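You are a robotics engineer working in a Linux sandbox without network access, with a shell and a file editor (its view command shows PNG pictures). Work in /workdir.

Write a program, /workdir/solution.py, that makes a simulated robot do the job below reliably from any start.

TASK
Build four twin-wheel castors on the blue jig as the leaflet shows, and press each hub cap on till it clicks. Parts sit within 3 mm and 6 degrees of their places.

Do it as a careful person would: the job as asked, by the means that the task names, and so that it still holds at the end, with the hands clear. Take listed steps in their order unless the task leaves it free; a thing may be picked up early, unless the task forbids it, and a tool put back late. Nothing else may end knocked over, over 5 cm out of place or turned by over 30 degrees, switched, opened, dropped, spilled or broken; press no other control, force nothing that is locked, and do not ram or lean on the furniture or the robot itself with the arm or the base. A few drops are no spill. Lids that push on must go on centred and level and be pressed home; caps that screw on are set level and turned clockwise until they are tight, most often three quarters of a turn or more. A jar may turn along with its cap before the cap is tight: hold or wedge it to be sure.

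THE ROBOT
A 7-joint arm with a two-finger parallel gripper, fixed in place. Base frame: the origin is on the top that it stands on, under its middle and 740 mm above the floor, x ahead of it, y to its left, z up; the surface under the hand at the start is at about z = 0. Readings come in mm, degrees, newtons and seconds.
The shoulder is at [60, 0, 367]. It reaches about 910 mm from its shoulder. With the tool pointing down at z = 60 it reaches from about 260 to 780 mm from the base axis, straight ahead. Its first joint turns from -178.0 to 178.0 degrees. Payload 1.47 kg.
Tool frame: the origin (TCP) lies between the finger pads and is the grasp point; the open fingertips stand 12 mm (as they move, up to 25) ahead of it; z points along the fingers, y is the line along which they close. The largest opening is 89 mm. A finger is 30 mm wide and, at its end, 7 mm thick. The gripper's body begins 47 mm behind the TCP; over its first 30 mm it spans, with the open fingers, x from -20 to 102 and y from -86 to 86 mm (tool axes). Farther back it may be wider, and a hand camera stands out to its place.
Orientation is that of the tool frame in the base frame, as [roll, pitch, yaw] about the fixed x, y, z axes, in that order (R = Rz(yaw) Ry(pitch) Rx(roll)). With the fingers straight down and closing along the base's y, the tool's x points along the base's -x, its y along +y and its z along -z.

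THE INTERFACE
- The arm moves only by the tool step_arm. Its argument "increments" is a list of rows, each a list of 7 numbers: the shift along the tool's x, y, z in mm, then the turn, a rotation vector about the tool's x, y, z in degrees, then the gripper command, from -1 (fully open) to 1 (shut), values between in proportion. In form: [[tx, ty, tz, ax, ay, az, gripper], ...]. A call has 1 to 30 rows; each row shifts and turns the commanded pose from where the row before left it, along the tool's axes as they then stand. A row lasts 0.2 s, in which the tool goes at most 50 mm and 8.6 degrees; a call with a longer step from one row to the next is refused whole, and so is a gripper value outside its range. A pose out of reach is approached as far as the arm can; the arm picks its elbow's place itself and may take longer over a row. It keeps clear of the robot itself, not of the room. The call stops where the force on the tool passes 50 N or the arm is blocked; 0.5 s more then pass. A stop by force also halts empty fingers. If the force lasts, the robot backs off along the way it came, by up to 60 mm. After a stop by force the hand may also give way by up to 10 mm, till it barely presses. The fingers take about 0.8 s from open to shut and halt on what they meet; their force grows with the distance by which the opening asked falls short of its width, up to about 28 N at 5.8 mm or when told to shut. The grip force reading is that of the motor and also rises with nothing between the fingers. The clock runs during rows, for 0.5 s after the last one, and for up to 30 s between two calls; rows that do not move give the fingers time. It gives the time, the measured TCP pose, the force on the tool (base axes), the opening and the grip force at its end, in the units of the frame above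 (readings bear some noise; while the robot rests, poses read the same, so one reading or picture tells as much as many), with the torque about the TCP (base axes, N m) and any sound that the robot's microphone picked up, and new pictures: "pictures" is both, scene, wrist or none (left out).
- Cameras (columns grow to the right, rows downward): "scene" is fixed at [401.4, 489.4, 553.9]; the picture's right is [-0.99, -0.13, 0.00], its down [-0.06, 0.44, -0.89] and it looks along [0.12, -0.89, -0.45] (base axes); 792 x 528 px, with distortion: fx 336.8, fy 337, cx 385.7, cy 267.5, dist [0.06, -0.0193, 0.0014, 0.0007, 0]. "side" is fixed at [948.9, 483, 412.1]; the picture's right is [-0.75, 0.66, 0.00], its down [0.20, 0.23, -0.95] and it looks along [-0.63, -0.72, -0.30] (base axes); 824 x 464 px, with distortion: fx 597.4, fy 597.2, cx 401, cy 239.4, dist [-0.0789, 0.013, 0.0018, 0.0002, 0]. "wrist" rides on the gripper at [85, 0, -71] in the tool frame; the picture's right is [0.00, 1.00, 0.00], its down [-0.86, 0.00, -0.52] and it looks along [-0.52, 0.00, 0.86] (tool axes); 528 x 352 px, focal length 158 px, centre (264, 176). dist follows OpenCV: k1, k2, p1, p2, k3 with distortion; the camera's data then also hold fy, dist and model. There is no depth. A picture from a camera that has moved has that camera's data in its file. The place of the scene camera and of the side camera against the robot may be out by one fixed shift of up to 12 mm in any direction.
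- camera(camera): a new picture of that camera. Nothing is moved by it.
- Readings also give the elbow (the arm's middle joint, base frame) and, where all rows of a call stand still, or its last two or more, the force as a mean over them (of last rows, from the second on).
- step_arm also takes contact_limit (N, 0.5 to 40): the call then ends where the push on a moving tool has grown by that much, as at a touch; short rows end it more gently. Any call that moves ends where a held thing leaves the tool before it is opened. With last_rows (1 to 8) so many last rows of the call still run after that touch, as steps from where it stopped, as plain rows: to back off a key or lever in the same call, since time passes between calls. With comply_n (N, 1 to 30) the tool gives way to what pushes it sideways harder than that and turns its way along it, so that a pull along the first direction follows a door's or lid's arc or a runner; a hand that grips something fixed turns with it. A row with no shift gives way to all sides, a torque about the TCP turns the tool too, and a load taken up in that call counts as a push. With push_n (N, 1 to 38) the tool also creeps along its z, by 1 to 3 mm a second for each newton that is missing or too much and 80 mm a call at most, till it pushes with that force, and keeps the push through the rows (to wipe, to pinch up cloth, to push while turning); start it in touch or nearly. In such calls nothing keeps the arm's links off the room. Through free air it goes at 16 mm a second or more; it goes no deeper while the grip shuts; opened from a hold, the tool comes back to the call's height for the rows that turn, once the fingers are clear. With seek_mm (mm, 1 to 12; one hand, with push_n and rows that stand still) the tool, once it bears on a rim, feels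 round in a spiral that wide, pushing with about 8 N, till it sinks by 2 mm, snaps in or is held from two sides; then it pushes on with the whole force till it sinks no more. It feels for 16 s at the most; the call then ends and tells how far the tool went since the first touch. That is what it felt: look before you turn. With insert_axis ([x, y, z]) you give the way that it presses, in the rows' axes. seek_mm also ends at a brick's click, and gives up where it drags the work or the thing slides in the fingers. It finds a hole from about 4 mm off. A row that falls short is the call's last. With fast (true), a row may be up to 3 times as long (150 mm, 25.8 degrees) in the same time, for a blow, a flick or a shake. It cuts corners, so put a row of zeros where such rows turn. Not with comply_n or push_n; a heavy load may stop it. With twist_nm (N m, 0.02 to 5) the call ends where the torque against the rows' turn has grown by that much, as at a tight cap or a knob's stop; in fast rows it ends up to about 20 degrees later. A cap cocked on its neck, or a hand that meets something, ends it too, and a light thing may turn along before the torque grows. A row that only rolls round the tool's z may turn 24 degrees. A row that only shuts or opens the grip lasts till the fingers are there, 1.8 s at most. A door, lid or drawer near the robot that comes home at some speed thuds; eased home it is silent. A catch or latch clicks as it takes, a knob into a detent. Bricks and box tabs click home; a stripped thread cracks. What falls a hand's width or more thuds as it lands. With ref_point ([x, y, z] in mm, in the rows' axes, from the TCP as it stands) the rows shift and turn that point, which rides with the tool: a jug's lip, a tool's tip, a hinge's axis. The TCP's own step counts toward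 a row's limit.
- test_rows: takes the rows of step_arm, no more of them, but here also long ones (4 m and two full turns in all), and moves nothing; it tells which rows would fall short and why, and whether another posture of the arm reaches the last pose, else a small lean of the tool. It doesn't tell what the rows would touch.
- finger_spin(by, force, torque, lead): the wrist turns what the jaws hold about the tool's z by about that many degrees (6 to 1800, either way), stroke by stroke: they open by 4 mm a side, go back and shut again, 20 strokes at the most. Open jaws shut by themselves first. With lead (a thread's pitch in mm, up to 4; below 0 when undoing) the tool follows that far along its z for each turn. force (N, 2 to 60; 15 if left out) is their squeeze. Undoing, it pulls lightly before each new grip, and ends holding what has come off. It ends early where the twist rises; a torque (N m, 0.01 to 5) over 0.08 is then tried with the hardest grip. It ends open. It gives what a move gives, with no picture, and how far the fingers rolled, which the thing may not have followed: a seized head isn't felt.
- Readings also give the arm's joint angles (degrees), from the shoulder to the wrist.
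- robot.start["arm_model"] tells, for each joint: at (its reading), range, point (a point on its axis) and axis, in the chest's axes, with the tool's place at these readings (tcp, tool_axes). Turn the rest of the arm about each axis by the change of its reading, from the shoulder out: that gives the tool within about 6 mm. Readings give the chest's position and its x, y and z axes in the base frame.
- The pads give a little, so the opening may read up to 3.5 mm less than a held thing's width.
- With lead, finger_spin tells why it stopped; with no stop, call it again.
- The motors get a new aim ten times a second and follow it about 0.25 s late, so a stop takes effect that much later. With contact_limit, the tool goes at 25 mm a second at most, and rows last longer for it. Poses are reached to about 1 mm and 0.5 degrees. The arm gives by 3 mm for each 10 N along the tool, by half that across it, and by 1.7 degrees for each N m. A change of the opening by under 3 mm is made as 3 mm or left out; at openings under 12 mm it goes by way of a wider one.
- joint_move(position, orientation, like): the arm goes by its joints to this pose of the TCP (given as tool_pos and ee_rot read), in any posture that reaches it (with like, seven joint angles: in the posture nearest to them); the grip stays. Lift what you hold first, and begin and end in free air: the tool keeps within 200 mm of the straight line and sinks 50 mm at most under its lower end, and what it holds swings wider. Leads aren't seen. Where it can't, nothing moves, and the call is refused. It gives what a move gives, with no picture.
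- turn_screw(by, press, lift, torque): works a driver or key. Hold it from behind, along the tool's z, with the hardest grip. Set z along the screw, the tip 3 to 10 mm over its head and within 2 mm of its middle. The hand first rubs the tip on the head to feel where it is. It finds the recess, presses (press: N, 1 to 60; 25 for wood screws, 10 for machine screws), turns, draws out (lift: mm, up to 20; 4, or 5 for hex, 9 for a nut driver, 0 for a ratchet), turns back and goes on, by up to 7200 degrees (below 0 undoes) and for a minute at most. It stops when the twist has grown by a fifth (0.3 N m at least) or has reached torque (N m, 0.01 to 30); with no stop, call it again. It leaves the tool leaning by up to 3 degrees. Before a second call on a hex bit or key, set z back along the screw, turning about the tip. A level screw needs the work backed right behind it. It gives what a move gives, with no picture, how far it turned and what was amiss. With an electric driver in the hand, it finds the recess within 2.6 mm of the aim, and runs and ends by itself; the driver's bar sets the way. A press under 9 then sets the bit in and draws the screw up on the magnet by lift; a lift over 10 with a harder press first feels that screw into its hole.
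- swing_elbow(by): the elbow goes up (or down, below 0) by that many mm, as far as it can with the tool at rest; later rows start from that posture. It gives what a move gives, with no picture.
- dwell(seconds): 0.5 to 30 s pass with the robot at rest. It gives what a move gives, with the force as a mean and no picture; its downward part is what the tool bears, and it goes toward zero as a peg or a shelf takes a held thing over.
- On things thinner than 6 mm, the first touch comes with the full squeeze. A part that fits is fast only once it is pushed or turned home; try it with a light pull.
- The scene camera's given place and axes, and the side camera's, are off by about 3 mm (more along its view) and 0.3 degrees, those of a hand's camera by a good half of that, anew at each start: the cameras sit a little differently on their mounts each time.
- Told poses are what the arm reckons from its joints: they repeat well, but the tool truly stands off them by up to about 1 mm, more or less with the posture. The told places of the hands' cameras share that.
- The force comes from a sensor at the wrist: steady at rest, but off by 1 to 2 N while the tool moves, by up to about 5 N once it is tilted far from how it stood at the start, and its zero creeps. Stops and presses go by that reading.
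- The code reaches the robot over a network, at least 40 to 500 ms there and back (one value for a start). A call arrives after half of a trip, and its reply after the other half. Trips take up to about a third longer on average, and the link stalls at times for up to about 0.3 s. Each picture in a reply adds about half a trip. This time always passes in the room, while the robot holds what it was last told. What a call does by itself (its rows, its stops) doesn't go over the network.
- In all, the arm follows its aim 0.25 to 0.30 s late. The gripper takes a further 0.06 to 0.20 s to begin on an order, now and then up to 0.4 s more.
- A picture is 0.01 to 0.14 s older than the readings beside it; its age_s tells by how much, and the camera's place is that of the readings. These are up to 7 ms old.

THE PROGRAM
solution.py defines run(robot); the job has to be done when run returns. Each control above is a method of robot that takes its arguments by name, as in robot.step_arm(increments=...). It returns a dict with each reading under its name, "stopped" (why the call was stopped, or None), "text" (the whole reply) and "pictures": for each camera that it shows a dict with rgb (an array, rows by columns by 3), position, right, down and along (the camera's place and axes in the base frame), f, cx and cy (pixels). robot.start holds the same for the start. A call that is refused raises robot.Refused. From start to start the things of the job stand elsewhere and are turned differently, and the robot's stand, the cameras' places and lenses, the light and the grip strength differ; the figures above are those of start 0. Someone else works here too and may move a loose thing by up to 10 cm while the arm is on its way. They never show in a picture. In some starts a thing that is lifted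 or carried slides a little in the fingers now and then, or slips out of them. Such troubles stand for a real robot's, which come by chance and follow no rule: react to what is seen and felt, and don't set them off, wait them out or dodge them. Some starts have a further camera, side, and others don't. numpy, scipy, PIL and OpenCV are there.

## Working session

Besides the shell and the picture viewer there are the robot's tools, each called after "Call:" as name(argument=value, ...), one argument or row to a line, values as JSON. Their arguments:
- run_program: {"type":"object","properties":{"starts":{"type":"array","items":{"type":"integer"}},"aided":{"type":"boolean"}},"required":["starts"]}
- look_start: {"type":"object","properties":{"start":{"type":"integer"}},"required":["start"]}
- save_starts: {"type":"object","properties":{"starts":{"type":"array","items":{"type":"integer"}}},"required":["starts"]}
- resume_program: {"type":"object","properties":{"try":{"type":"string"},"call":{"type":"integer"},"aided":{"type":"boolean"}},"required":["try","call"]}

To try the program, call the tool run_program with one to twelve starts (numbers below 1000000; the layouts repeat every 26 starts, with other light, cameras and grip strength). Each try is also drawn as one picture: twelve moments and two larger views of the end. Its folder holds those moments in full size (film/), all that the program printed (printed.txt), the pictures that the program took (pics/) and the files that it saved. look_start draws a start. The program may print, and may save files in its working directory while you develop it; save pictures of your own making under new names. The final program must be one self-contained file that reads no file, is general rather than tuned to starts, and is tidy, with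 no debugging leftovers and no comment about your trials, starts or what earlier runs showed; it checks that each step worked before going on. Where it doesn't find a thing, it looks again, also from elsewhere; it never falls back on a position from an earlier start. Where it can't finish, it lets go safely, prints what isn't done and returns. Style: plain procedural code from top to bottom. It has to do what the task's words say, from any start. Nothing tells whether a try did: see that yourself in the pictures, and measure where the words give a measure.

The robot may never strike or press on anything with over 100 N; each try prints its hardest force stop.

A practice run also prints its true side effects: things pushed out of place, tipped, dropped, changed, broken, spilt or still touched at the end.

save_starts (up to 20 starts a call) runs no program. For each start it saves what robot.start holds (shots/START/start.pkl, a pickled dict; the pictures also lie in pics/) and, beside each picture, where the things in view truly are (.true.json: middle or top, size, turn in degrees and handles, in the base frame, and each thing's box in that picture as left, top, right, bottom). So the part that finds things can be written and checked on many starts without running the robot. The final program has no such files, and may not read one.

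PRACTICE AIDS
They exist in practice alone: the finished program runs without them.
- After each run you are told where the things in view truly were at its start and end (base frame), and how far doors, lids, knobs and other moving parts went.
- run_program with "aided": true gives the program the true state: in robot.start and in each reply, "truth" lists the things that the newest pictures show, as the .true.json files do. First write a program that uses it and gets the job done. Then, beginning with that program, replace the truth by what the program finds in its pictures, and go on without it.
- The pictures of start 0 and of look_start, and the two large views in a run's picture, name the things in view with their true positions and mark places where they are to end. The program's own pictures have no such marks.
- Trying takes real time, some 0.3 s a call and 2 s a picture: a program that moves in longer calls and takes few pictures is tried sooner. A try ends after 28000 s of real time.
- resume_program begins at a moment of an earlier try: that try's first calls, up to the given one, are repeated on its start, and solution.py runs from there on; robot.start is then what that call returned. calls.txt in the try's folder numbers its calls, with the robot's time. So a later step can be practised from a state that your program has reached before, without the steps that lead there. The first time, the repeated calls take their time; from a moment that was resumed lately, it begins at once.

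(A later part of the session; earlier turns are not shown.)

```bash
cd /workdir; ls; ls dev; wc -l dev/p*.py; cat solution.py; cat dev/devrun.py; cat dev/p1_geometry.py
```

```text
dev
pics
runs
shots
solution.py
start0
__pycache__
castor.py
data.py
devrun.py
fit_centres.py
fit_dims.py
fit_jig.py
geo.py
kin0.py
lib0.py
mk.sh
mosaic.py
p1_geometry.py
p2_motion.py
p3_vision.py
p4_parts.py
p5_grasp.py
p6_work.py
show.py
sv.py
t_c.py
t_find.py
t_plan.py
t_rod.py
t_rough.py
t_spots.py
tile.py
  226 dev/p1_geometry.py
  196 dev/p2_motion.py
  294 dev/p3_vision.py
  210 dev/p4_parts.py
  116 dev/p5_grasp.py
  247 dev/p6_work.py
 1289 total
import sys
sys.path.insert(0,'/workdir/dev')
import devrun
def run(robot): devrun.go(robot)
import pickle, time, traceback, numpy as np, cv2
import castor as C, show, tile
np.set_printoptions(suppress=True, linewidth=200)
def go(robot, main=None):
    raw=[]; log=[]; crops=[]; names=[]; out=open('log.txt','w')
    class W:
        start=robot.start; Refused=robot.Refused
        def __getattr__(s,n): return getattr(robot,n)
        def camera(s,**k):
            r=robot.camera(**k); raw.append(dict(pic=r['pictures']['wrist'],tool=C.world['tool'].copy(),gap=C.world['reply']['finger_gap'],truth=r.get('truth'),held=None if C.world['held'] is None else dict(C.world['held']))); return r
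    def note(*w,view=None,fit=None):
        t=C.world['reply']['time']
        print(f'{t:6.1f} v{len(raw)-1}',*w,file=out,flush=True)
        if view is not None:
            log.append((len(raw)-1,w[0],fit,[dict(p) for p in sum(C.world['stacks'],C.world['loose'])]))
            crops.append(show.crop(view,C.middle_of(*fit),[fit],half=45,size=200)); names.append(f'v{len(raw)-1} {w[0]}')
    C.note=note
    insp=C.inspected
    def inspected(d):
        n=len(raw); p=insp(d); log.append(((n,len(raw)),'insp',dict(d),dict(p)))
        note('insp',d['kind'],round(d.get('score',0),2),'->',p['kind'],round(p['score'],2),'tilt',C.tilt_of(p['pose']).round(),C.within(C.world['bench'],C.middle_of(p['kind'],p['pose'])).round()); return p
    C.inspected=inspected
    ts=C.take_stock; stocks=[]
    def take_stock(*a):
        r=ts(*a); stocks.append((len(raw),[dict(p) for p in C.world['loose']])); note('STOCK lacking',[C.lacking(k) for k in C.GRIPS],'fix',C.world['camera_fix'][:3,3].round(1)); return r
    C.take_stock=take_stock
    t=time.process_time()
    try: (main or C.run)(W())
    except Exception:
        print(traceback.format_exc(),file=out); print(traceback.format_exc()[-500:])
    finally:
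        print('stacks',[len(s) for s in C.world['stacks']],'cpu',round(time.process_time()-t),'views',len(raw))
        pickle.dump(dict(raw=raw,bench=C.world.get('bench'),fix=C.world['camera_fix'],start=dict(robot.start),stocks=stocks,log=log,stacks=C.world['stacks']),open('dev.pkl','wb'))
        if crops: tile.tile(crops,names,8,out='crops.png')
"""Builds four twin-wheel castors on the blue jig: axle pins, wheels, bodies, wheels, hub caps.

Lengths are in mm and angles in degrees. A pose is a 4 x 4 matrix in the robot's base frame.
A part's own frame stands on the middle of its underside, with z along its bore.
The bench frame stands on the table under the jig's middle, with x toward the leaflet.
"""
import itertools

import cv2
import numpy as np
from scipy.spatial.transform import Rotation


# ---------------------------------------------------------------- geometry

def frame(shift=(0, 0, 0), turn=(0, 0, 0)):
    """Pose, or array of poses, from a position and a rotation vector."""
    shift, turn = np.broadcast_arrays(np.asarray(shift, float), np.asarray(turn, float))
    pose = np.zeros(shift.shape[:-1] + (4, 4))
    matrix = Rotation.from_rotvec(np.radians(turn.reshape(-1, 3))).as_matrix()
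    pose[..., :3, :3] = matrix.reshape(shift.shape[:-1] + (3, 3))
    pose[..., :3, 3] = shift
    pose[..., 3, 3] = 1
    return pose


def about(axis, angle):
    """Pose, or array of poses, turned about the x, y or z axis."""
    return frame(turn=np.multiply.outer(angle, np.eye(3)["xyz".index(axis)]))


def raised(pose, height):
    return frame((0, 0, height)) @ pose


def turn_of(pose):
    return np.degrees(Rotation.from_matrix(pose[..., :3, :3]).as_rotvec())


def tilt_of(pose):
    """Angle between the pose's z axis and straight up."""
    return np.degrees(np.arccos(np.clip(pose[..., 2, 2], -1, 1)))


def heading(vector):
    return np.degrees(np.arctan2(vector[..., 1], vector[..., 0]))


def wrapped(angle):
    return (angle + 180) % 360 - 180


def length(vectors):
    return np.sqrt(np.sum(np.square(vectors), axis=-1))


def unit(vectors):
    return vectors / np.maximum(length(vectors), 1e-9)[..., None]


def carried(pose, points):
    """Points of a pose's own frame in the outer frame."""
    return np.asarray(points) @ np.swapaxes(pose[..., :3, :3], -1, -2) + pose[..., None, :3, 3]


def within(pose, points):
    """Points of the outer frame in a pose's own frame."""
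    return (points - pose[:3, 3]) @ pose[:3, :3]


def grid(*axes):
    return np.array(list(itertools.product(*axes)), float)


def circle(radius, spacing):
    """Unit vectors round a level circle, about that far apart on it."""
    angles = np.linspace(0, 2 * np.pi, max(8, int(2 * np.pi * radius / spacing)), endpoint=False)
    return np.column_stack([np.cos(angles), np.sin(angles), 0 * angles])


def box(low, high, pose=np.eye(4)):
    low, high = np.minimum(low, high), np.maximum(low, high)
    return {"pose": pose @ frame((low + high) / 2), "half": (high - low) / 2, "round": False, "fillet": 0}


def drum(radius, bottom, top, pose=np.eye(4), fillet=0):
    return {"pose": pose @ frame((0, 0, (bottom + top) / 2)), "round": True, "fillet": fillet,
            "half": np.array([radius, radius, (top - bottom) / 2])}


def placed(solids, pose):
    return [dict(solid, pose=pose @ solid["pose"]) for solid in solids]


def skin(solids, spacing):
    """Points spread over the surfaces of solids."""
    found = []
    for solid in solids:
        half = solid["half"]
        steps = [np.linspace(-h, h, int(np.ceil(2 * h / spacing)) + 1) for h in half]
        if solid["round"]:
            rim = circle(half[0], spacing) * half
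            points = np.vstack([rim + (0, 0, z) for z in steps[2]] + [grid([0], [0], steps[2][[0, -1]])])
        else:
            points = grid(*steps)
            points = points[(np.abs(points) > half - 1e-6).any(axis=1)]
        found.append(carried(solid["pose"], points))
    return np.vstack(found)


def distance_to(solids, points, reach=60.0):
    """Distance of each point from the nearest solid, below 0 inside one and at most reach."""
    flat = points.reshape(-1, 3)
    nearest = np.full(len(flat), reach)
    low, high = flat.min(axis=0), flat.max(axis=0)
    for solid in solids:
        middle, span = solid["pose"][:3, 3], np.abs(solid["pose"][:3, :3]) @ solid["half"] + reach
        if (middle + span < low).any() or (middle - span > high).any():
            continue
        x, y, z = np.abs(within(solid["pose"], flat)).T
        sides = [np.hypot(x, y) - solid["half"][0]] if solid["round"] else [x - solid["half"][0], y - solid["half"][1]]
        beyond = np.array(sides + [z - solid["half"][2]])
        outside = np.sqrt(np.square(np.maximum(beyond, 0)).sum(axis=0))
        nearest = np.minimum(nearest, outside + np.minimum(beyond.max(axis=0), 0))
    return nearest.reshape(points.shape[:-1])


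def hidden_by(solids, eye, points):
    """Which points cannot be seen from the eye because a solid is in the way."""
    hidden = np.zeros(len(points), bool)
    if not len(points):
        return hidden
    middle = points.mean(axis=0)
    sight, size = eye - middle, length(points - middle).max()
    for solid in solids:
        offset = solid["pose"][:3, 3] - middle
        if length(offset - sight * np.clip(offset @ sight / (sight @ sight), 0, 1)) > size + length(solid["half"]):
            continue
        half = solid["half"] - 0.3 - 0.3 * solid["fillet"]
        start = within(solid["pose"], points)
        way = within(solid["pose"], eye) - start + 1e-9
        ends = np.sort([(-half - start) / way, (half - start) / way], axis=0)
        enter, leave = ends[0].max(axis=1), ends[1].min(axis=1)
        if solid["round"]:
            square = np.sum(way[:, :2] ** 2, axis=1)
            closest = -np.sum(start[:, :2] * way[:, :2], axis=1) / square
            miss = length(start[:, :2] + closest[:, None] * way[:, :2])
            chord = np.sqrt(np.maximum(half[0] ** 2 - miss ** 2, 0) / square)
            enter, leave = np.maximum(enter, closest - chord), np.minimum(leave, closest + chord)
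        hidden |= np.maximum(enter, 0) < np.minimum(leave, 1)
    return hidden


# ---------------------------------------------------------------- the kit and the robot

BOARD_TOP, JIG_TOP, POCKET_FLOOR = 9.0, 25.0, 21.0
BOARD_HALF, JIG_HALF = np.array([140.0, 370.0]), 90.0
POCKETS = grid((-46, 46), (-46, 46), [POCKET_FLOOR])
STEM_AXIS = frame((0, -15.5, 9), (0, 90, 0))
SHAPES = {
    "pin": [drum(12, 0, 4), drum(4, 4, 56), drum(2.3, 56, 60)],
    "wheel": [drum(25, 0, 15.5, fillet=3)],
    "body": [drum(22.5, 0, 18), drum(8.4, 0, 30.4, STEM_AXIS), drum(5.3, 30.4, 52.3, STEM_AXIS, fillet=2)],
    "cap": [drum(12, 0, 11.7, fillet=1)],
    "jig": [box((-89.6, -89.6, BOARD_TOP), (89.6, 89.6, JIG_TOP - 1))],
    "pocket": [],
}
STEPS = ["pin", "wheel", "body", "wheel", "cap"]
SEATS = [POCKET_FLOOR, 25.0, 40.6, 58.5, 74.5]
PIN_TOP = 81.0
PIN_LYING = 99.0
MIDDLES = {"pin": (0, 0, 30), "wheel": (0, 0, 7.75), "body": (0, 0, 9), "cap": (0, 0, 6),
           "jig": (0, 0, 0), "pocket": (0, 0, 0)}
# Circles that show on the faces, as centre and radius.
MARKS = {
    "pin": [],
    "wheel": [((0, 0, z), radius) for z in (0.4, 15.1) for radius in (5.1, 11.8, 19.3)],
    "body": [((0, 0, z), 5) for z in (0, 18)],
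    "cap": [((0, 0, 0), 4.2)],
    "jig": [((x, y, JIG_TOP), 12.7) for x, y, _ in POCKETS],
    "pocket": [((0, 0, JIG_TOP - POCKET_FLOOR), 12.7)],
}
# How a part is gripped: its width, heights for the grip's middle, the stretch of its side that the pads can press.
GRIPS = {"pin": (8, (20, 30, 44), (7, 56)), "wheel": (50, (8,), (3, 12.6)), "body": (47, (9,), (0.5, 17.5)),
         "cap": (24, (6, 8), (1, 11))}
BODY_YAWS = np.array([0, -20, -40, -60, 180, 160, 140, 120])
CLEARANCE = 14
TABLE = box((-3000, -3000, -100), (3000, 3000, 0))
PART_ZONE = box((-3000, -3000, -100), (3000, 3000, 70))
BOARD = box((*-BOARD_HALF, 0), (*BOARD_HALF, BOARD_TOP))
LEAFLET = box((0, -290, 0), (150, 290, 305), frame((157, 0, 0), (0, 32, 0)))
WALL = box((420, -3000, 0), (600, 3000, 2000))

BASE_AXIS = np.array([60.0, 0.0])
STAND = [box((-135, -130, 68), (135, 210, 100)), drum(110, 0, 70), drum(63, 100, 430, frame((*BASE_AXIS, 0))),
         drum(45, 100, 1200, frame((-105, 170, 0)))]
FULL_OPENING = 88.8
FINGER_HALF_WIDTH = 15.5
PALM = [box((-21, -51, -80), (29, 51, -47)), box((-37, -51, -150), (37, 51, -80)),
        box((-58, -18, -116), (-30, 18, -77)), drum(42, -200, -150)]
CAMERA_MOUNT = frame((85, 0, -71), (0, -31, 0))
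CAMERA_BODY = [box((-13, -14, -25), (13, 14, 0), CAMERA_MOUNT), box((-70, -6, -19), (-13, 6, -10), CAMERA_MOUNT)]
DOWN = about("x", 180)


def tip_depth(opening):
    """How far the fingertips stand ahead of the TCP; they swing on 55 mm links."""
    return np.sqrt(55 ** 2 - (opening / 2 - 9) ** 2) - 30


def fingers(opening):
    inner, tip = opening / 2, tip_depth(opening)
    steps = [(7, tip - 12, tip), (14, tip - 30, tip - 12), (20, tip - 48, tip - 30)]
    return [box((-FINGER_HALF_WIDTH, side * inner, top), (FINGER_HALF_WIDTH, side * (inner + thick), end))
            for side in (-1, 1) for thick, top, end in steps]


def knuckles(opening):
    inner, tip = opening / 2, tip_depth(opening)
    return [solid for side in (-1, 1) for solid in (
        box((-16, side * (inner + 3), tip - 70), (16, side * (inner + 27), tip - 44)),
        box((-8, side * (inner + 20), -80), (8, side * min(inner + 52, 88), tip - 56)))]


# What the program knows at the moment.
world = {}
```

```bash
cd /workdir/dev; cat p2_motion.py; cat p3_vision.py
```

```text
# ---------------------------------------------------------------- where the arm can go

def arm_at(angles):
    """Tool poses, joint points and joint axes for rows of joint angles."""
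    model = world["arm"]
    link = np.tile(frame(world["chest"]), (len(angles), 1, 1))
    points, axes = [], []
    for point, axis, change in zip(model["point"], model["axis"], (angles - model["at"]).T):
        points.append(link[:, :3, :3] @ point + link[:, :3, 3])
        axes.append(link[:, :3, :3] @ axis)
        joint = frame(turn=np.outer(change, unit(axis)))
        joint[:, :3, 3] = point - joint[:, :3, :3] @ point
        link = link @ joint
    tool = frame(model["tcp"])
    tool[:3, :3] = model["tool_axes"].T
    return link @ tool, np.stack(points, axis=1), np.stack(axes, axis=1)


def polar(poses):
    """Tool poses as bearing from the base axis, radius, height, twist against the bearing and lean."""
    offset = poses[..., :2, 3] - BASE_AXIS
    bearing = heading(offset)
    upright = about("z", -bearing) @ poses @ DOWN
    twist = np.degrees(np.arctan2(upright[..., 1, 0] - upright[..., 0, 1], upright[..., 0, 0] + upright[..., 1, 1]))
    lean = turn_of(upright @ about("z", -twist))
    return np.stack([bearing, length(offset), poses[..., 2, 3], twist, lean[..., 0], lean[..., 1]], axis=-1)


def from_polar(values):
    bearing, radius, height, twist, lean_x, lean_y = np.moveaxis(values, -1, 0)
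    zero = 0 * radius
    leaning = frame(np.stack([radius, zero, height], axis=-1), np.stack([lean_x, lean_y, zero], axis=-1))
    return frame((*BASE_AXIS, 0)) @ about("z", bearing) @ leaning @ about("z", twist) @ DOWN


def postures(poses):
    """Elbow-up joint angles for tool poses, and whether each lies well inside the joints' ranges."""
    values = polar(poses)
    angles = np.tile([0.0, 10, 0, 135, 0, 30, 0], (len(poses), 1))
    angles[:, 0], angles[:, 6] = values[:, 0], -values[:, 3]
    low, high = world["arm"]["range"].T + [(5, 5, 5, 35, 10, 10, 10), (-5, -5, -5, -4, -10, -10, -10)]
    ease = np.array([1, 1, 0.1, 1, 1, 1, 1])
    for _ in range(25):
        tool, points, axes = arm_at(angles)
        error = np.hstack([(poses - tool)[:, :3, 3] / 300, np.radians(turn_of(poses @ np.linalg.inv(tool)))])
        if length(error).max() < 1e-3:
            break
        effect = np.dstack([np.cross(axes, tool[:, None, :3, 3] - points) / 300, axes]) * ease[:, None]
        pull = np.linalg.solve(effect.transpose(0, 2, 1) @ effect + 2e-4 * np.eye(6), error[..., None])
        step = np.degrees(effect @ pull)[..., 0] * ease
        angles = np.clip(angles + step * 25 / np.maximum(np.abs(step).max(axis=1, keepdims=True), 25), low, high)
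    return angles, (length(error) < 3e-3) & (np.abs(angles[:, 2]) < 25)


def furniture():
    return [TABLE] + placed([BOARD, LEAFLET, WALL] + SHAPES["jig"], world["bench"]) if "bench" in world else [TABLE]


def obstacles(but=None):
    parts = world["loose"] + sum(world["stacks"], [])
    return STAND + furniture() + [solid for part in parts if part is not but
                                  for solid in placed(SHAPES[part["kind"]], part["pose"])]


def reachable(poses):
    """Which tool poses the arm takes with its wrist, forearm and elbow clear of the room."""
    angles, good = postures(poses)
    points = arm_at(angles)[1]
    elbow, wrist, flange = points[:, 3], points[:, 5], points[:, 6]
    links = np.stack([elbow, (elbow + wrist) / 2, wrist, flange + (flange - poses[:, :3, 3]) / 2], axis=1)
    return good & (distance_to(furniture() + STAND[:1] + STAND[3:], links, 90.0).min(axis=1) > 62)


def room_for_hand(poses, opening, solids, reach=20.0):
    """Least distance of the hand from the solids at each tool pose; its bulky parts count as 4 mm wider."""
    fine = skin(fingers(opening), 8)
    coarse = skin(PALM + CAMERA_BODY + knuckles(opening), 14)
    return np.minimum(distance_to(solids, carried(poses, fine), reach).min(axis=-1),
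                      distance_to(solids, carried(poses, coarse), reach + 4).min(axis=-1) - 4)


def room_for_load(poses, solids, reach=20.0):
    held = world["held"]
    if held is None:
        return np.full(len(poses), reach)
    points = carried(held["pose"], skin(SHAPES[held["kind"]], 6))
    return distance_to(solids, carried(poses, points), reach).min(axis=-1)


def line(start, end, shift=40.0, turn=8.0):
    """Poses along the straight way from one pose to another, no step being longer than asked."""
    way, spin = (end - start)[:3, 3], turn_of(np.linalg.inv(start) @ end)
    count = int(np.ceil(max(length(way) / shift, length(spin) / turn, 1e-3)))
    share = np.arange(1, count + 1) / count
    return frame(np.outer(share, way)) @ start @ frame(turn=np.outer(share, spin))


def arc(start, end, shift=40.0, turn=8.0):
    """Poses along a way round the base axis on which the last joint never passes its end."""
    first, last = polar(start), polar(end)

    def poses_at(shares):
        values = first + np.outer(shares, last - first)
        values[:, 1] = 1 / ((1 - shares) / first[1] + shares / last[1])
        return from_polar(values)

    shares = np.linspace(0, 1, 101)
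    poses = poses_at(shares)
    steps = np.linalg.inv(poses[:-1]) @ poses[1:]
    spent = np.cumsum([0, *np.maximum(length(steps[:, :3, 3]) / shift, length(turn_of(steps)) / turn) + 1e-9])
    return poses_at(np.interp(np.linspace(0, spent[-1], int(np.ceil(spent[-1])) + 1)[1:], spent, shares))


def gate(pose, height, radii):
    """The pose lifted to a height and brought within a range of radii from the base axis."""
    offset = pose[:2, 3] - BASE_AXIS
    shift = unit(offset) * (np.clip(length(offset), *radii) - length(offset))
    return frame((*shift, max(0, height - pose[2, 3]))) @ pose


def route(start, end, opening):
    """Legs of the lowest clear way between two tool poses: up, across and down. None if there is none."""
    solids = obstacles()
    lowest = min(start[2, 3], end[2, 3])
    for rise, radii in itertools.product((0, 30, 60, 100, 150, 220), ((0, 2000), (270, 660), (340, 580))):
        first, last = gate(start, lowest + rise, radii), gate(end, lowest + rise, radii)
        legs = [(line, start, first, 2.5), (arc, first, last, 12), (line, last, end, 2.5)]
        for way, begin, finish, margin in (legs[1], legs[0], legs[2]):
            poses = way(begin, finish, 12.0, 5.0)
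            if min(room_for_hand(poses, opening, solids).min(), room_for_load(poses, solids).min()) < margin:
                break
        else:
            legs = [way(begin, finish) for way, begin, finish, _ in legs if length(finish - begin).max() > 1e-3]
            if reachable(np.concatenate([[end]] + legs)).all():
                return legs
    return None


# ---------------------------------------------------------------- moving

def take_reply(reply):
    """Notes the readings of a call that may have moved the arm."""
    world["reply"] = reply
    world["tool"] = frame(reply["tool_pos"], Rotation.from_euler("xyz", np.radians(reply["ee_rot"])).as_rotvec(True))
    world["heard"] += str(reply.get("heard", ""))


def follow(poses, **options):
    """Sends the tool through poses. Returns False if a touch that was asked for ended the move."""
    grip = float(np.clip(1 - 2 * world["opening"] / FULL_OPENING, -1, 1))
    for first in range(0, len(poses), 30):
        chain = np.array([world["aim"], *poses[first:first + 30]])
        steps = np.linalg.inv(chain[:-1]) @ chain[1:]
        rows = [[*step[:3, 3].tolist(), *turn_of(step).tolist(), grip] for step in steps]
        take_reply(world["robot"].step_arm(increments=rows, **options))
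        stopped, tool = world["reply"]["stopped"], world["tool"]
        short = "would fall short" in world["reply"] or length((tool - chain[-1])[:3, 3]) > 16
        if stopped or short:
            world["aim"] = tool
            if "contact_limit" in options and "as much as was asked" in str(stopped):
                return False
            raise RuntimeError(f"the arm stopped early ({stopped or 'short of its aim'})")
        world["aim"] = chain[-1]
        if length(np.subtract(world["reply"]["force"], world["rest_force"])) < 1.5:
            error = np.linalg.inv(chain[-1]) @ tool
            world["aim"] = chain[-1] @ frame(0.3 * error[:3, 3], 0.3 * turn_of(error))
    return True


def move(end, shift=40.0, **options):
    return follow(line(world["aim"], end, shift, shift / 5), **options)


def set_opening(opening):
    world["opening"] = opening
    follow([world["aim"]] * 2)


def take_posture(pose):
    """Goes by the joints to a pose in free air, in the elbow-up posture that the planning assumes."""
    turn = Rotation.from_matrix(pose[:3, :3]).as_euler("xyz", degrees=True)
    take_reply(world["robot"].joint_move(position=pose[:3, 3].tolist(), orientation=turn.tolist(),
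                                         like=postures(pose[None])[0][0].tolist()))
    world["aim"] = world["tool"]


def travel(end):
    """Takes the hand and what it holds to a pose by a clear way."""
    legs = route(world["aim"], end, world["reply"]["finger_gap"])
    if legs is None:
        raise RuntimeError("no clear way")
    if legs:
        follow(np.concatenate([[*leg, leg[-1]] for leg in legs]))
    world["rest_force"] = np.array(world["reply"]["force"])


# ---------------------------------------------------------------- pictures

def edge_field(light):
    """Twice the direction of each pixel's edge, as a vector that is about 1 long where the edge is clear."""
    across, down = cv2.Scharr(light, -1, 1, 0) / 32, cv2.Scharr(light, -1, 0, 1) / 32
    field = np.dstack([(across ** 2 - down ** 2).sum(axis=2), 2 * (across * down).sum(axis=2)])
    return field / ((across ** 2 + down ** 2).sum(axis=2) + 0.05 ** 2)[..., None]


def make_view(picture):
    """A picture with its camera's pose and its edge field."""
    pose = frame(picture["position"])
    left, _, right = np.linalg.svd(np.array([picture["right"], picture["down"], picture["along"]], float).T)
    pose[:3, :3] = left @ right
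    image = picture["rgb"].astype(np.float32)
    return {"pose": pose, "image": image, "field": edge_field(np.log(cv2.GaussianBlur(image, (0, 0), 0.6) + 15)),
            "focal": np.array([picture["f"], picture.get("fy", picture["f"])]), "hand": [],
            "centre": np.array([picture["cx"], picture["cy"]]), "dist": picture.get("dist", np.zeros(5))}


def look():
    """A view from the hand's camera, with its mount corrected and the hand's own parts noted."""
    view = make_view(world["robot"].camera(camera="wrist")["pictures"]["wrist"])
    view["pose"] = view["pose"] @ world["camera_fix"]
    opening = world["reply"]["finger_gap"]
    view["hand"] = placed(PALM + fingers(opening) + knuckles(opening), world["tool"])
    return view


def project(view, points):
    local = within(view["pose"], points)
    x, y = np.moveaxis(local[..., :2] / np.maximum(local[..., 2:], 1e-3), -1, 0)
    if np.any(view["dist"]):
        k1, k2, p1, p2, k3 = view["dist"]
        r = np.minimum(x * x + y * y, 3)
        gain = 1 + r * (k1 + r * (k2 + r * k3))
        x, y = x * gain + 2 * p1 * x * y + p2 * (r + 2 * x * x), y * gain + 2 * p2 * x * y + p1 * (r + 2 * y * y)
    return np.stack([x, y], axis=-1) * view["focal"] + view["centre"] - 0.5


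def in_picture(view, pixels, border=3):
    return ((pixels > border) & (pixels < np.array(view["image"].shape[1::-1]) - 1 - border)).all(axis=-1)


def sample(image, pixels):
    pixels = np.clip(pixels, -10, 5000).astype(np.float32)
    flat = pixels.reshape(-1, pixels.shape[-2], 2)
    return cv2.remap(image, flat, None, cv2.INTER_LINEAR).reshape(pixels.shape[:-1] + image.shape[2:])


def outline(kind, eye):
    """Points and directions of the edges that a shape shows to an eye, all in the shape's own frame."""
    points, tangents, up = [], [], np.array([0.0, 0, 1])
    for solid in SHAPES[kind]:
        half, fillet, spot = solid["half"], solid["fillet"], within(solid["pose"], eye)
        edges = []
        if solid["round"]:
            outward = circle(half[0], 3)
            along = np.cross(up, outward)
            for end in (-1, 1):
                core = outward * (half[0] - fillet) + end * up * (half[2] - fillet)
                normal = unit(np.cross(along, spot - core))
                normal *= np.sign(np.sum(normal * outward, axis=1))[:, None]
                keep = (end * normal[:, 2] > 0) | (fillet == 0)
                edges.append(((core + fillet * normal)[keep], along[keep]))
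            opening = np.degrees(np.arccos(half[0] / max(length(spot[:2]), half[0])))
            heights = np.arange(fillet + 1.5 - half[2], half[2] - fillet, 3) if opening else np.zeros(0)
            for angle in np.radians(heading(spot) + np.array([-opening, opening])):
                side = half * (np.cos(angle), np.sin(angle), 0) + np.outer(heights, up)
                edges.append((side, np.broadcast_to(up, side.shape)))
        else:
            for turn in about("z", np.arange(0, 360, 90))[:, :3, :3]:
                rim = grid(np.arange(4 - half[0], half[0], 6), [half[1]], [half[2]])
                edges.append((rim @ turn.T, np.broadcast_to(turn[:, 0], rim.shape)))
        for edge, along in edges:
            points.append(carried(solid["pose"], edge))
            tangents.append(along @ solid["pose"][:3, :3].T)
    for centre, radius in MARKS[kind]:
        outward = circle(radius, 3)
        points.append(outward * radius + centre)
        tangents.append(np.cross(up, outward))
    points, tangents = np.vstack(points), np.vstack(tangents)
    seen = ~hidden_by(SHAPES[kind], eye, points)
    return points[seen], tangents[seen]


def expected_edges(kind, pose, view, blockers):
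    """The edges of a shape that a view should show: points, their pixels and the pixels' normals."""
    eye = view["pose"][:3, 3]
    points, tangents = outline(kind, within(pose, eye))
    points, tangents = carried(pose, points), tangents @ pose[:3, :3].T
    pixels = project(view, points)
    normals = unit(project(view, points + 0.2 * tangents) - pixels)[:, ::-1] * (1, -1)
    seen = np.flatnonzero(in_picture(view, pixels) & ~hidden_by(view["hand"] + blockers, eye, points))
    seen = seen[np.unique(np.floor(pixels[seen] / 2) @ (1, 1000), return_index=True)[1]]
    return points[seen], pixels[seen], normals[seen]


def agreement(kind, pose, views, blockers, shifts=np.zeros((1, 3))):
    """How many expected edge points the views bear out, at each of some shifts of the pose, and of how many."""
    total, count = np.zeros(len(shifts)), 0
    for view in views:
        points, _, normals = expected_edges(kind, pose, view, blockers)
        if len(points):
            field = sample(view["field"], project(view, points + shifts[:, None]))
            double = np.column_stack([normals[:, 0] ** 2 - normals[:, 1] ** 2, 2 * normals[:, 0] * normals[:, 1]])
            total += np.sum(field * double, axis=(1, 2))
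            count += len(points)
    return total, count


def match(kind, pose, views, blockers):
    """How well the views agree with a shape at a pose, from about 0 to 1."""
    total, count = agreement(kind, pose, views, blockers)
    return total[0] / (count + 8)


def edge_misses(kind, pose, view, blockers, reach):
    """For each expected edge point: how it moves its pixel, how far off the picture's edge lies, a weight."""
    points, pixels, normals = expected_edges(kind, pose, view, blockers)
    if not len(points):
        return points, points, np.zeros(0), np.zeros(0)
    offsets = np.arange(-reach, reach + 0.01, 0.25)
    sideways = normals[:, None, ::-1] * (1, -1)
    probes = pixels[:, None] + np.arange(-reach - 0.75, reach + 0.76, 0.25)[:, None] * normals[:, None]
    colours = sum(sample(view["image"], probes + side * sideways) for side in (-1, 0, 1)) / 3
    contrast = length(colours[:, 6:] - colours[:, :-6])
    peak = (contrast >= np.roll(contrast, 1, axis=1)) & (contrast >= np.roll(contrast, -1, axis=1))
    peak[:, [0, -1]] = False
    merit = peak * contrast * np.exp(-0.5 * (1.5 * offsets / reach) ** 2)
    best, rows = np.clip(merit.argmax(axis=1), 1, len(offsets) - 2), np.arange(len(points))
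    before, top, after = (contrast[rows, best + step] for step in (-1, 0, 1))
    miss = offsets[best] + 0.25 * np.clip((after - before) / np.maximum(4 * top - 2 * (before + after), 1e-6), -1, 1)
    strength = (top / (colours.mean(axis=(1, 2)) + 15)) ** 2
    weight = peak.any(axis=1) * strength / (strength + 0.15 ** 2) / (1 + (3 * miss / reach) ** 2)
    lever = np.stack([np.sum((project(view, points + 0.1 * axis) - pixels) * normals, axis=1) / 0.1
                      for axis in np.eye(3)], axis=1)
    return points, lever, miss, weight


def effect_of_nudge(pivot, points, lever):
    """How shifts and turns along the pivot's axes move edge pixels."""
    return np.hstack([lever @ pivot[:3, :3], np.radians(np.cross(points - pivot[:3, 3], lever) @ pivot[:3, :3])])


def refine(kind, pose, views, blockers, spread, axes=np.eye(4), reaches=(3, 2.5, 2, 1.5, 1.5, 1.5)):
    """Fits a shape's pose to the views' edges; spread tells how far it may shift and turn along the axes."""
    pivot = axes.copy()
    pivot[:3, 3] = middle_of(kind, pose)
    rest, change = np.linalg.inv(pivot) @ pose, np.zeros(6)
    stiffness = 1 / np.square(np.maximum(spread, 1e-4))
    for reach in reaches:
        normal, pull = np.diag(stiffness), -stiffness * change
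        for view in views:
            points, lever, miss, weight = edge_misses(kind, pose, view, blockers, reach)
            effect = effect_of_nudge(pivot @ frame(change[:3]), points, lever)
            normal, pull = normal + (effect.T * weight) @ effect, pull + (effect.T * weight) @ miss
        change = change + np.linalg.solve(normal, pull)
        pose = pivot @ frame(change[:3], change[3:]) @ rest
    return pose


def best_match(kind, poses, views, blockers, shifts=np.zeros((1, 3))):
    """Of some poses, each tried at all the shifts, the one that explains most: its evidence and the pose."""
    evidence = np.array([total - 0.25 * count for total, count in
                         (agreement(kind, pose, views, blockers, shifts) for pose in poses)])
    which, shift = np.unravel_index(evidence.argmax(), evidence.shape)
    return evidence.max(), frame(shifts[shift]) @ poses[which]


def level_shifts(reach, step):
    steps = np.arange(-int(reach / step), int(reach / step) + 1) * step
    return grid(steps, steps, [0])


def viewpoint(target, distance, side=None, twists=range(-150, 151, 30)):
    """Tool pose, above all parts, from which the hand's camera sees a point from about that far; else None.

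    The camera looks from above, or aslant from a side, which is an angle against the way out from the base.
    """
    twist, pitch, angle, farther = grid(twists, (-30, -15, 0, 15, 30, 45), (15, 25, 35), (0, 30)).T
    bearing = heading(target[:2] - BASE_AXIS)
    poses = about("z", bearing + twist) @ DOWN @ about("y", pitch)
    sight = (poses @ about("y", -angle))[:, :3, 2]
    eyes = target - (distance + farther)[:, None] * sight
    poses[:, :3, 3] = eyes - poses[:, :3, :3] @ CAMERA_MOUNT[:3, 3]
    wanted = (np.eye(4) if side is None else about("z", bearing + side) @ about("y", 35))[:3, 2]
    change = np.abs(polar(poses)[:, 3] - polar(world["aim"])[3])
    cost = 57 * length(sight + wanted) + 0.3 * (np.abs(pitch) + angle + farther) + 0.05 * change
    good = reachable(poses) & (room_for_hand(poses, FULL_OPENING, obstacles() + [PART_ZONE]) > 13)
    for index in np.argsort(cost):
        if good[index] and not hidden_by(STAND + furniture()[2:3], eyes[index], target[None])[0]:
            return poses[index]
    return None


# ---------------------------------------------------------------- finding the jig

def rough_bench(views):
    """The bench frame from where the views show a blue square amid a wooden board, or None."""
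    step, size = 5, 400
    spots = np.dstack([*np.meshgrid(*[(np.arange(size) - size / 2) * step] * 2), np.full((size, size), 17.0)])
    votes, seen = np.zeros((size, size, 2), np.float32), np.zeros((size, size, 1), np.float32)
    for view in views:
        pixels = project(view, spots)
        visible = in_picture(view, pixels) & (length(spots[..., :2]) < 900)
        red, green, blue = np.moveaxis(np.log(sample(view["image"], pixels) + 10), -1, 0)
        if visible.any():
            warmth = red - blue - np.median((red - blue)[visible])
            teal = green - blue - np.median((green - blue)[visible]) > -0.1
            votes += np.dstack([(warmth < -0.35) & ~teal, (warmth > 0.25) & (warmth < 1.0)]) * visible[..., None]
            seen += visible[..., None]
    votes /= np.maximum(seen, 1)
    best, bench = 0.12, None
    for yaw in range(0, 180, 3):
        turned = cv2.warpAffine(votes, cv2.getRotationMatrix2D((size / 2, size / 2), yaw, 1), (size, size))
        blue = cv2.blur(turned[..., 0], (int(2 * JIG_HALF / step) + 1,) * 2)
        score = blue * cv2.blur(turned[..., 1], tuple(int(2 * half / step) + 1 for half in BOARD_HALF))
        if score.max() > best:
            best, bench = score.max(), about("z", yaw) @ frame((*spots.reshape(-1, 3)[score.argmax(), :2], 0))
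    if bench is not None and bench[:2, 0] @ (bench[:2, 3] - BASE_AXIS) < 0:
        bench = bench @ about("z", 180)
    return bench


def calibrate(views):
    """Fits the jig's place together with the small error in the mount of the hand's camera, by the pockets."""
    stiffness = 1 / np.square([5, 5, 1e-4, 1e-4, 1e-4, 2, 1.5, 1.5, 2, 0.15, 0.15, 0.15])
    bench, fix = world["bench"], world["camera_fix"]
    told = [view["pose"] @ np.linalg.inv(fix) for view in views]
    change = np.concatenate([np.zeros(6), fix[:3, 3], turn_of(fix)])
    for reach in (3, 3, 2, 1.5, 1.5, 1.5):
        normal, pull = np.diag(stiffness), -stiffness * change
        for view, pocket in itertools.product(views, world["bench"] @ frame(POCKETS)):
            if sharpness(view, carried(pocket, 14 * circle(1, 1))).min() > 0.2:
                points, lever, miss, weight = edge_misses("pocket", pocket, view, [], reach)
                effect = np.hstack([effect_of_nudge(bench, points, lever), -effect_of_nudge(view["pose"], points, lever)])
                normal, pull = normal + 0.5 * (effect.T * weight) @ effect, pull + 0.5 * (effect.T * weight) @ miss
        change = change + np.linalg.solve(normal, pull)
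        world["bench"], world["camera_fix"] = bench @ frame(change[:3], change[3:6]), frame(change[6:9], change[9:])
        for view, pose in zip(views, told):
            view["pose"] = pose @ world["camera_fix"]


def find_jig():
    """Locates the jig and calibrates the hand's camera on it. Returns the views that were taken."""
    views = [make_view(picture) for picture in world["robot"].start["pictures"].values()]
    move(gate(world["aim"], 360, (330, 420)))
    for bearing in (None, 0, -50, 50, -100, 100):
        if bearing is not None:
            take_posture(from_polar(np.array([bearing, 380, 360, 0, 0, 0])))
            views.append(look())
        bench = rough_bench(views)
        if bench is None:
            continue
        world["bench"], middle = bench, bench[:3, 3] + (0, 0, JIG_TOP)
        take_posture(from_polar(np.array([heading(middle[:2] - BASE_AXIS), 380, 360, 0, 0, 0])))
        close = []
        for twists in ((-120, -90, -60), (-30, 0, 30), (60, 90, 120)):
            travel(viewpoint(middle, 240, None, twists))
            close.append(look())
        turned = bench @ about("z", np.arange(-6, 6.1, 1))
        bench = best_match("jig", turned, close, STAND, level_shifts(30, 2))[1]
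        world["bench"] = refine("jig", bench, close, STAND, (5, 5, 0, 0, 0, 2))
        if match("jig", world["bench"], close, STAND) > 0.45:
            calibrate(close)
            return close
        del world["bench"]
        views += close
    raise RuntimeError("the jig was not found")


def survey_views(rows=(-150, 60), ends=400):
    """Views from above of the board and the table round it, in rows along the board."""
    targets = carried(world["bench"], grid(rows, np.linspace(-ends, ends, 6), [BOARD_TOP]))
    views = []
    for target in targets[np.argsort(heading(targets[:, :2] - BASE_AXIS))]:
        pose = viewpoint(gate(frame(target), 0, (150, 740))[:3, 3], 230)
        if pose is not None:
            travel(pose)
            views.append(look())
    return views


def begin(robot):
    start = robot.start
    world.clear()
    world.update(robot=robot, arm={key: np.array(value) for key, value in start["arm_model"].items()},
                 chest=start["chest position"], camera_fix=np.eye(4), opening=FULL_OPENING, held=None, heard="",
                 loose=[], stacks=[[] for _ in POCKETS], rest_force=np.zeros(3))
    take_reply(start)
    world["aim"] = world["tool"]
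```

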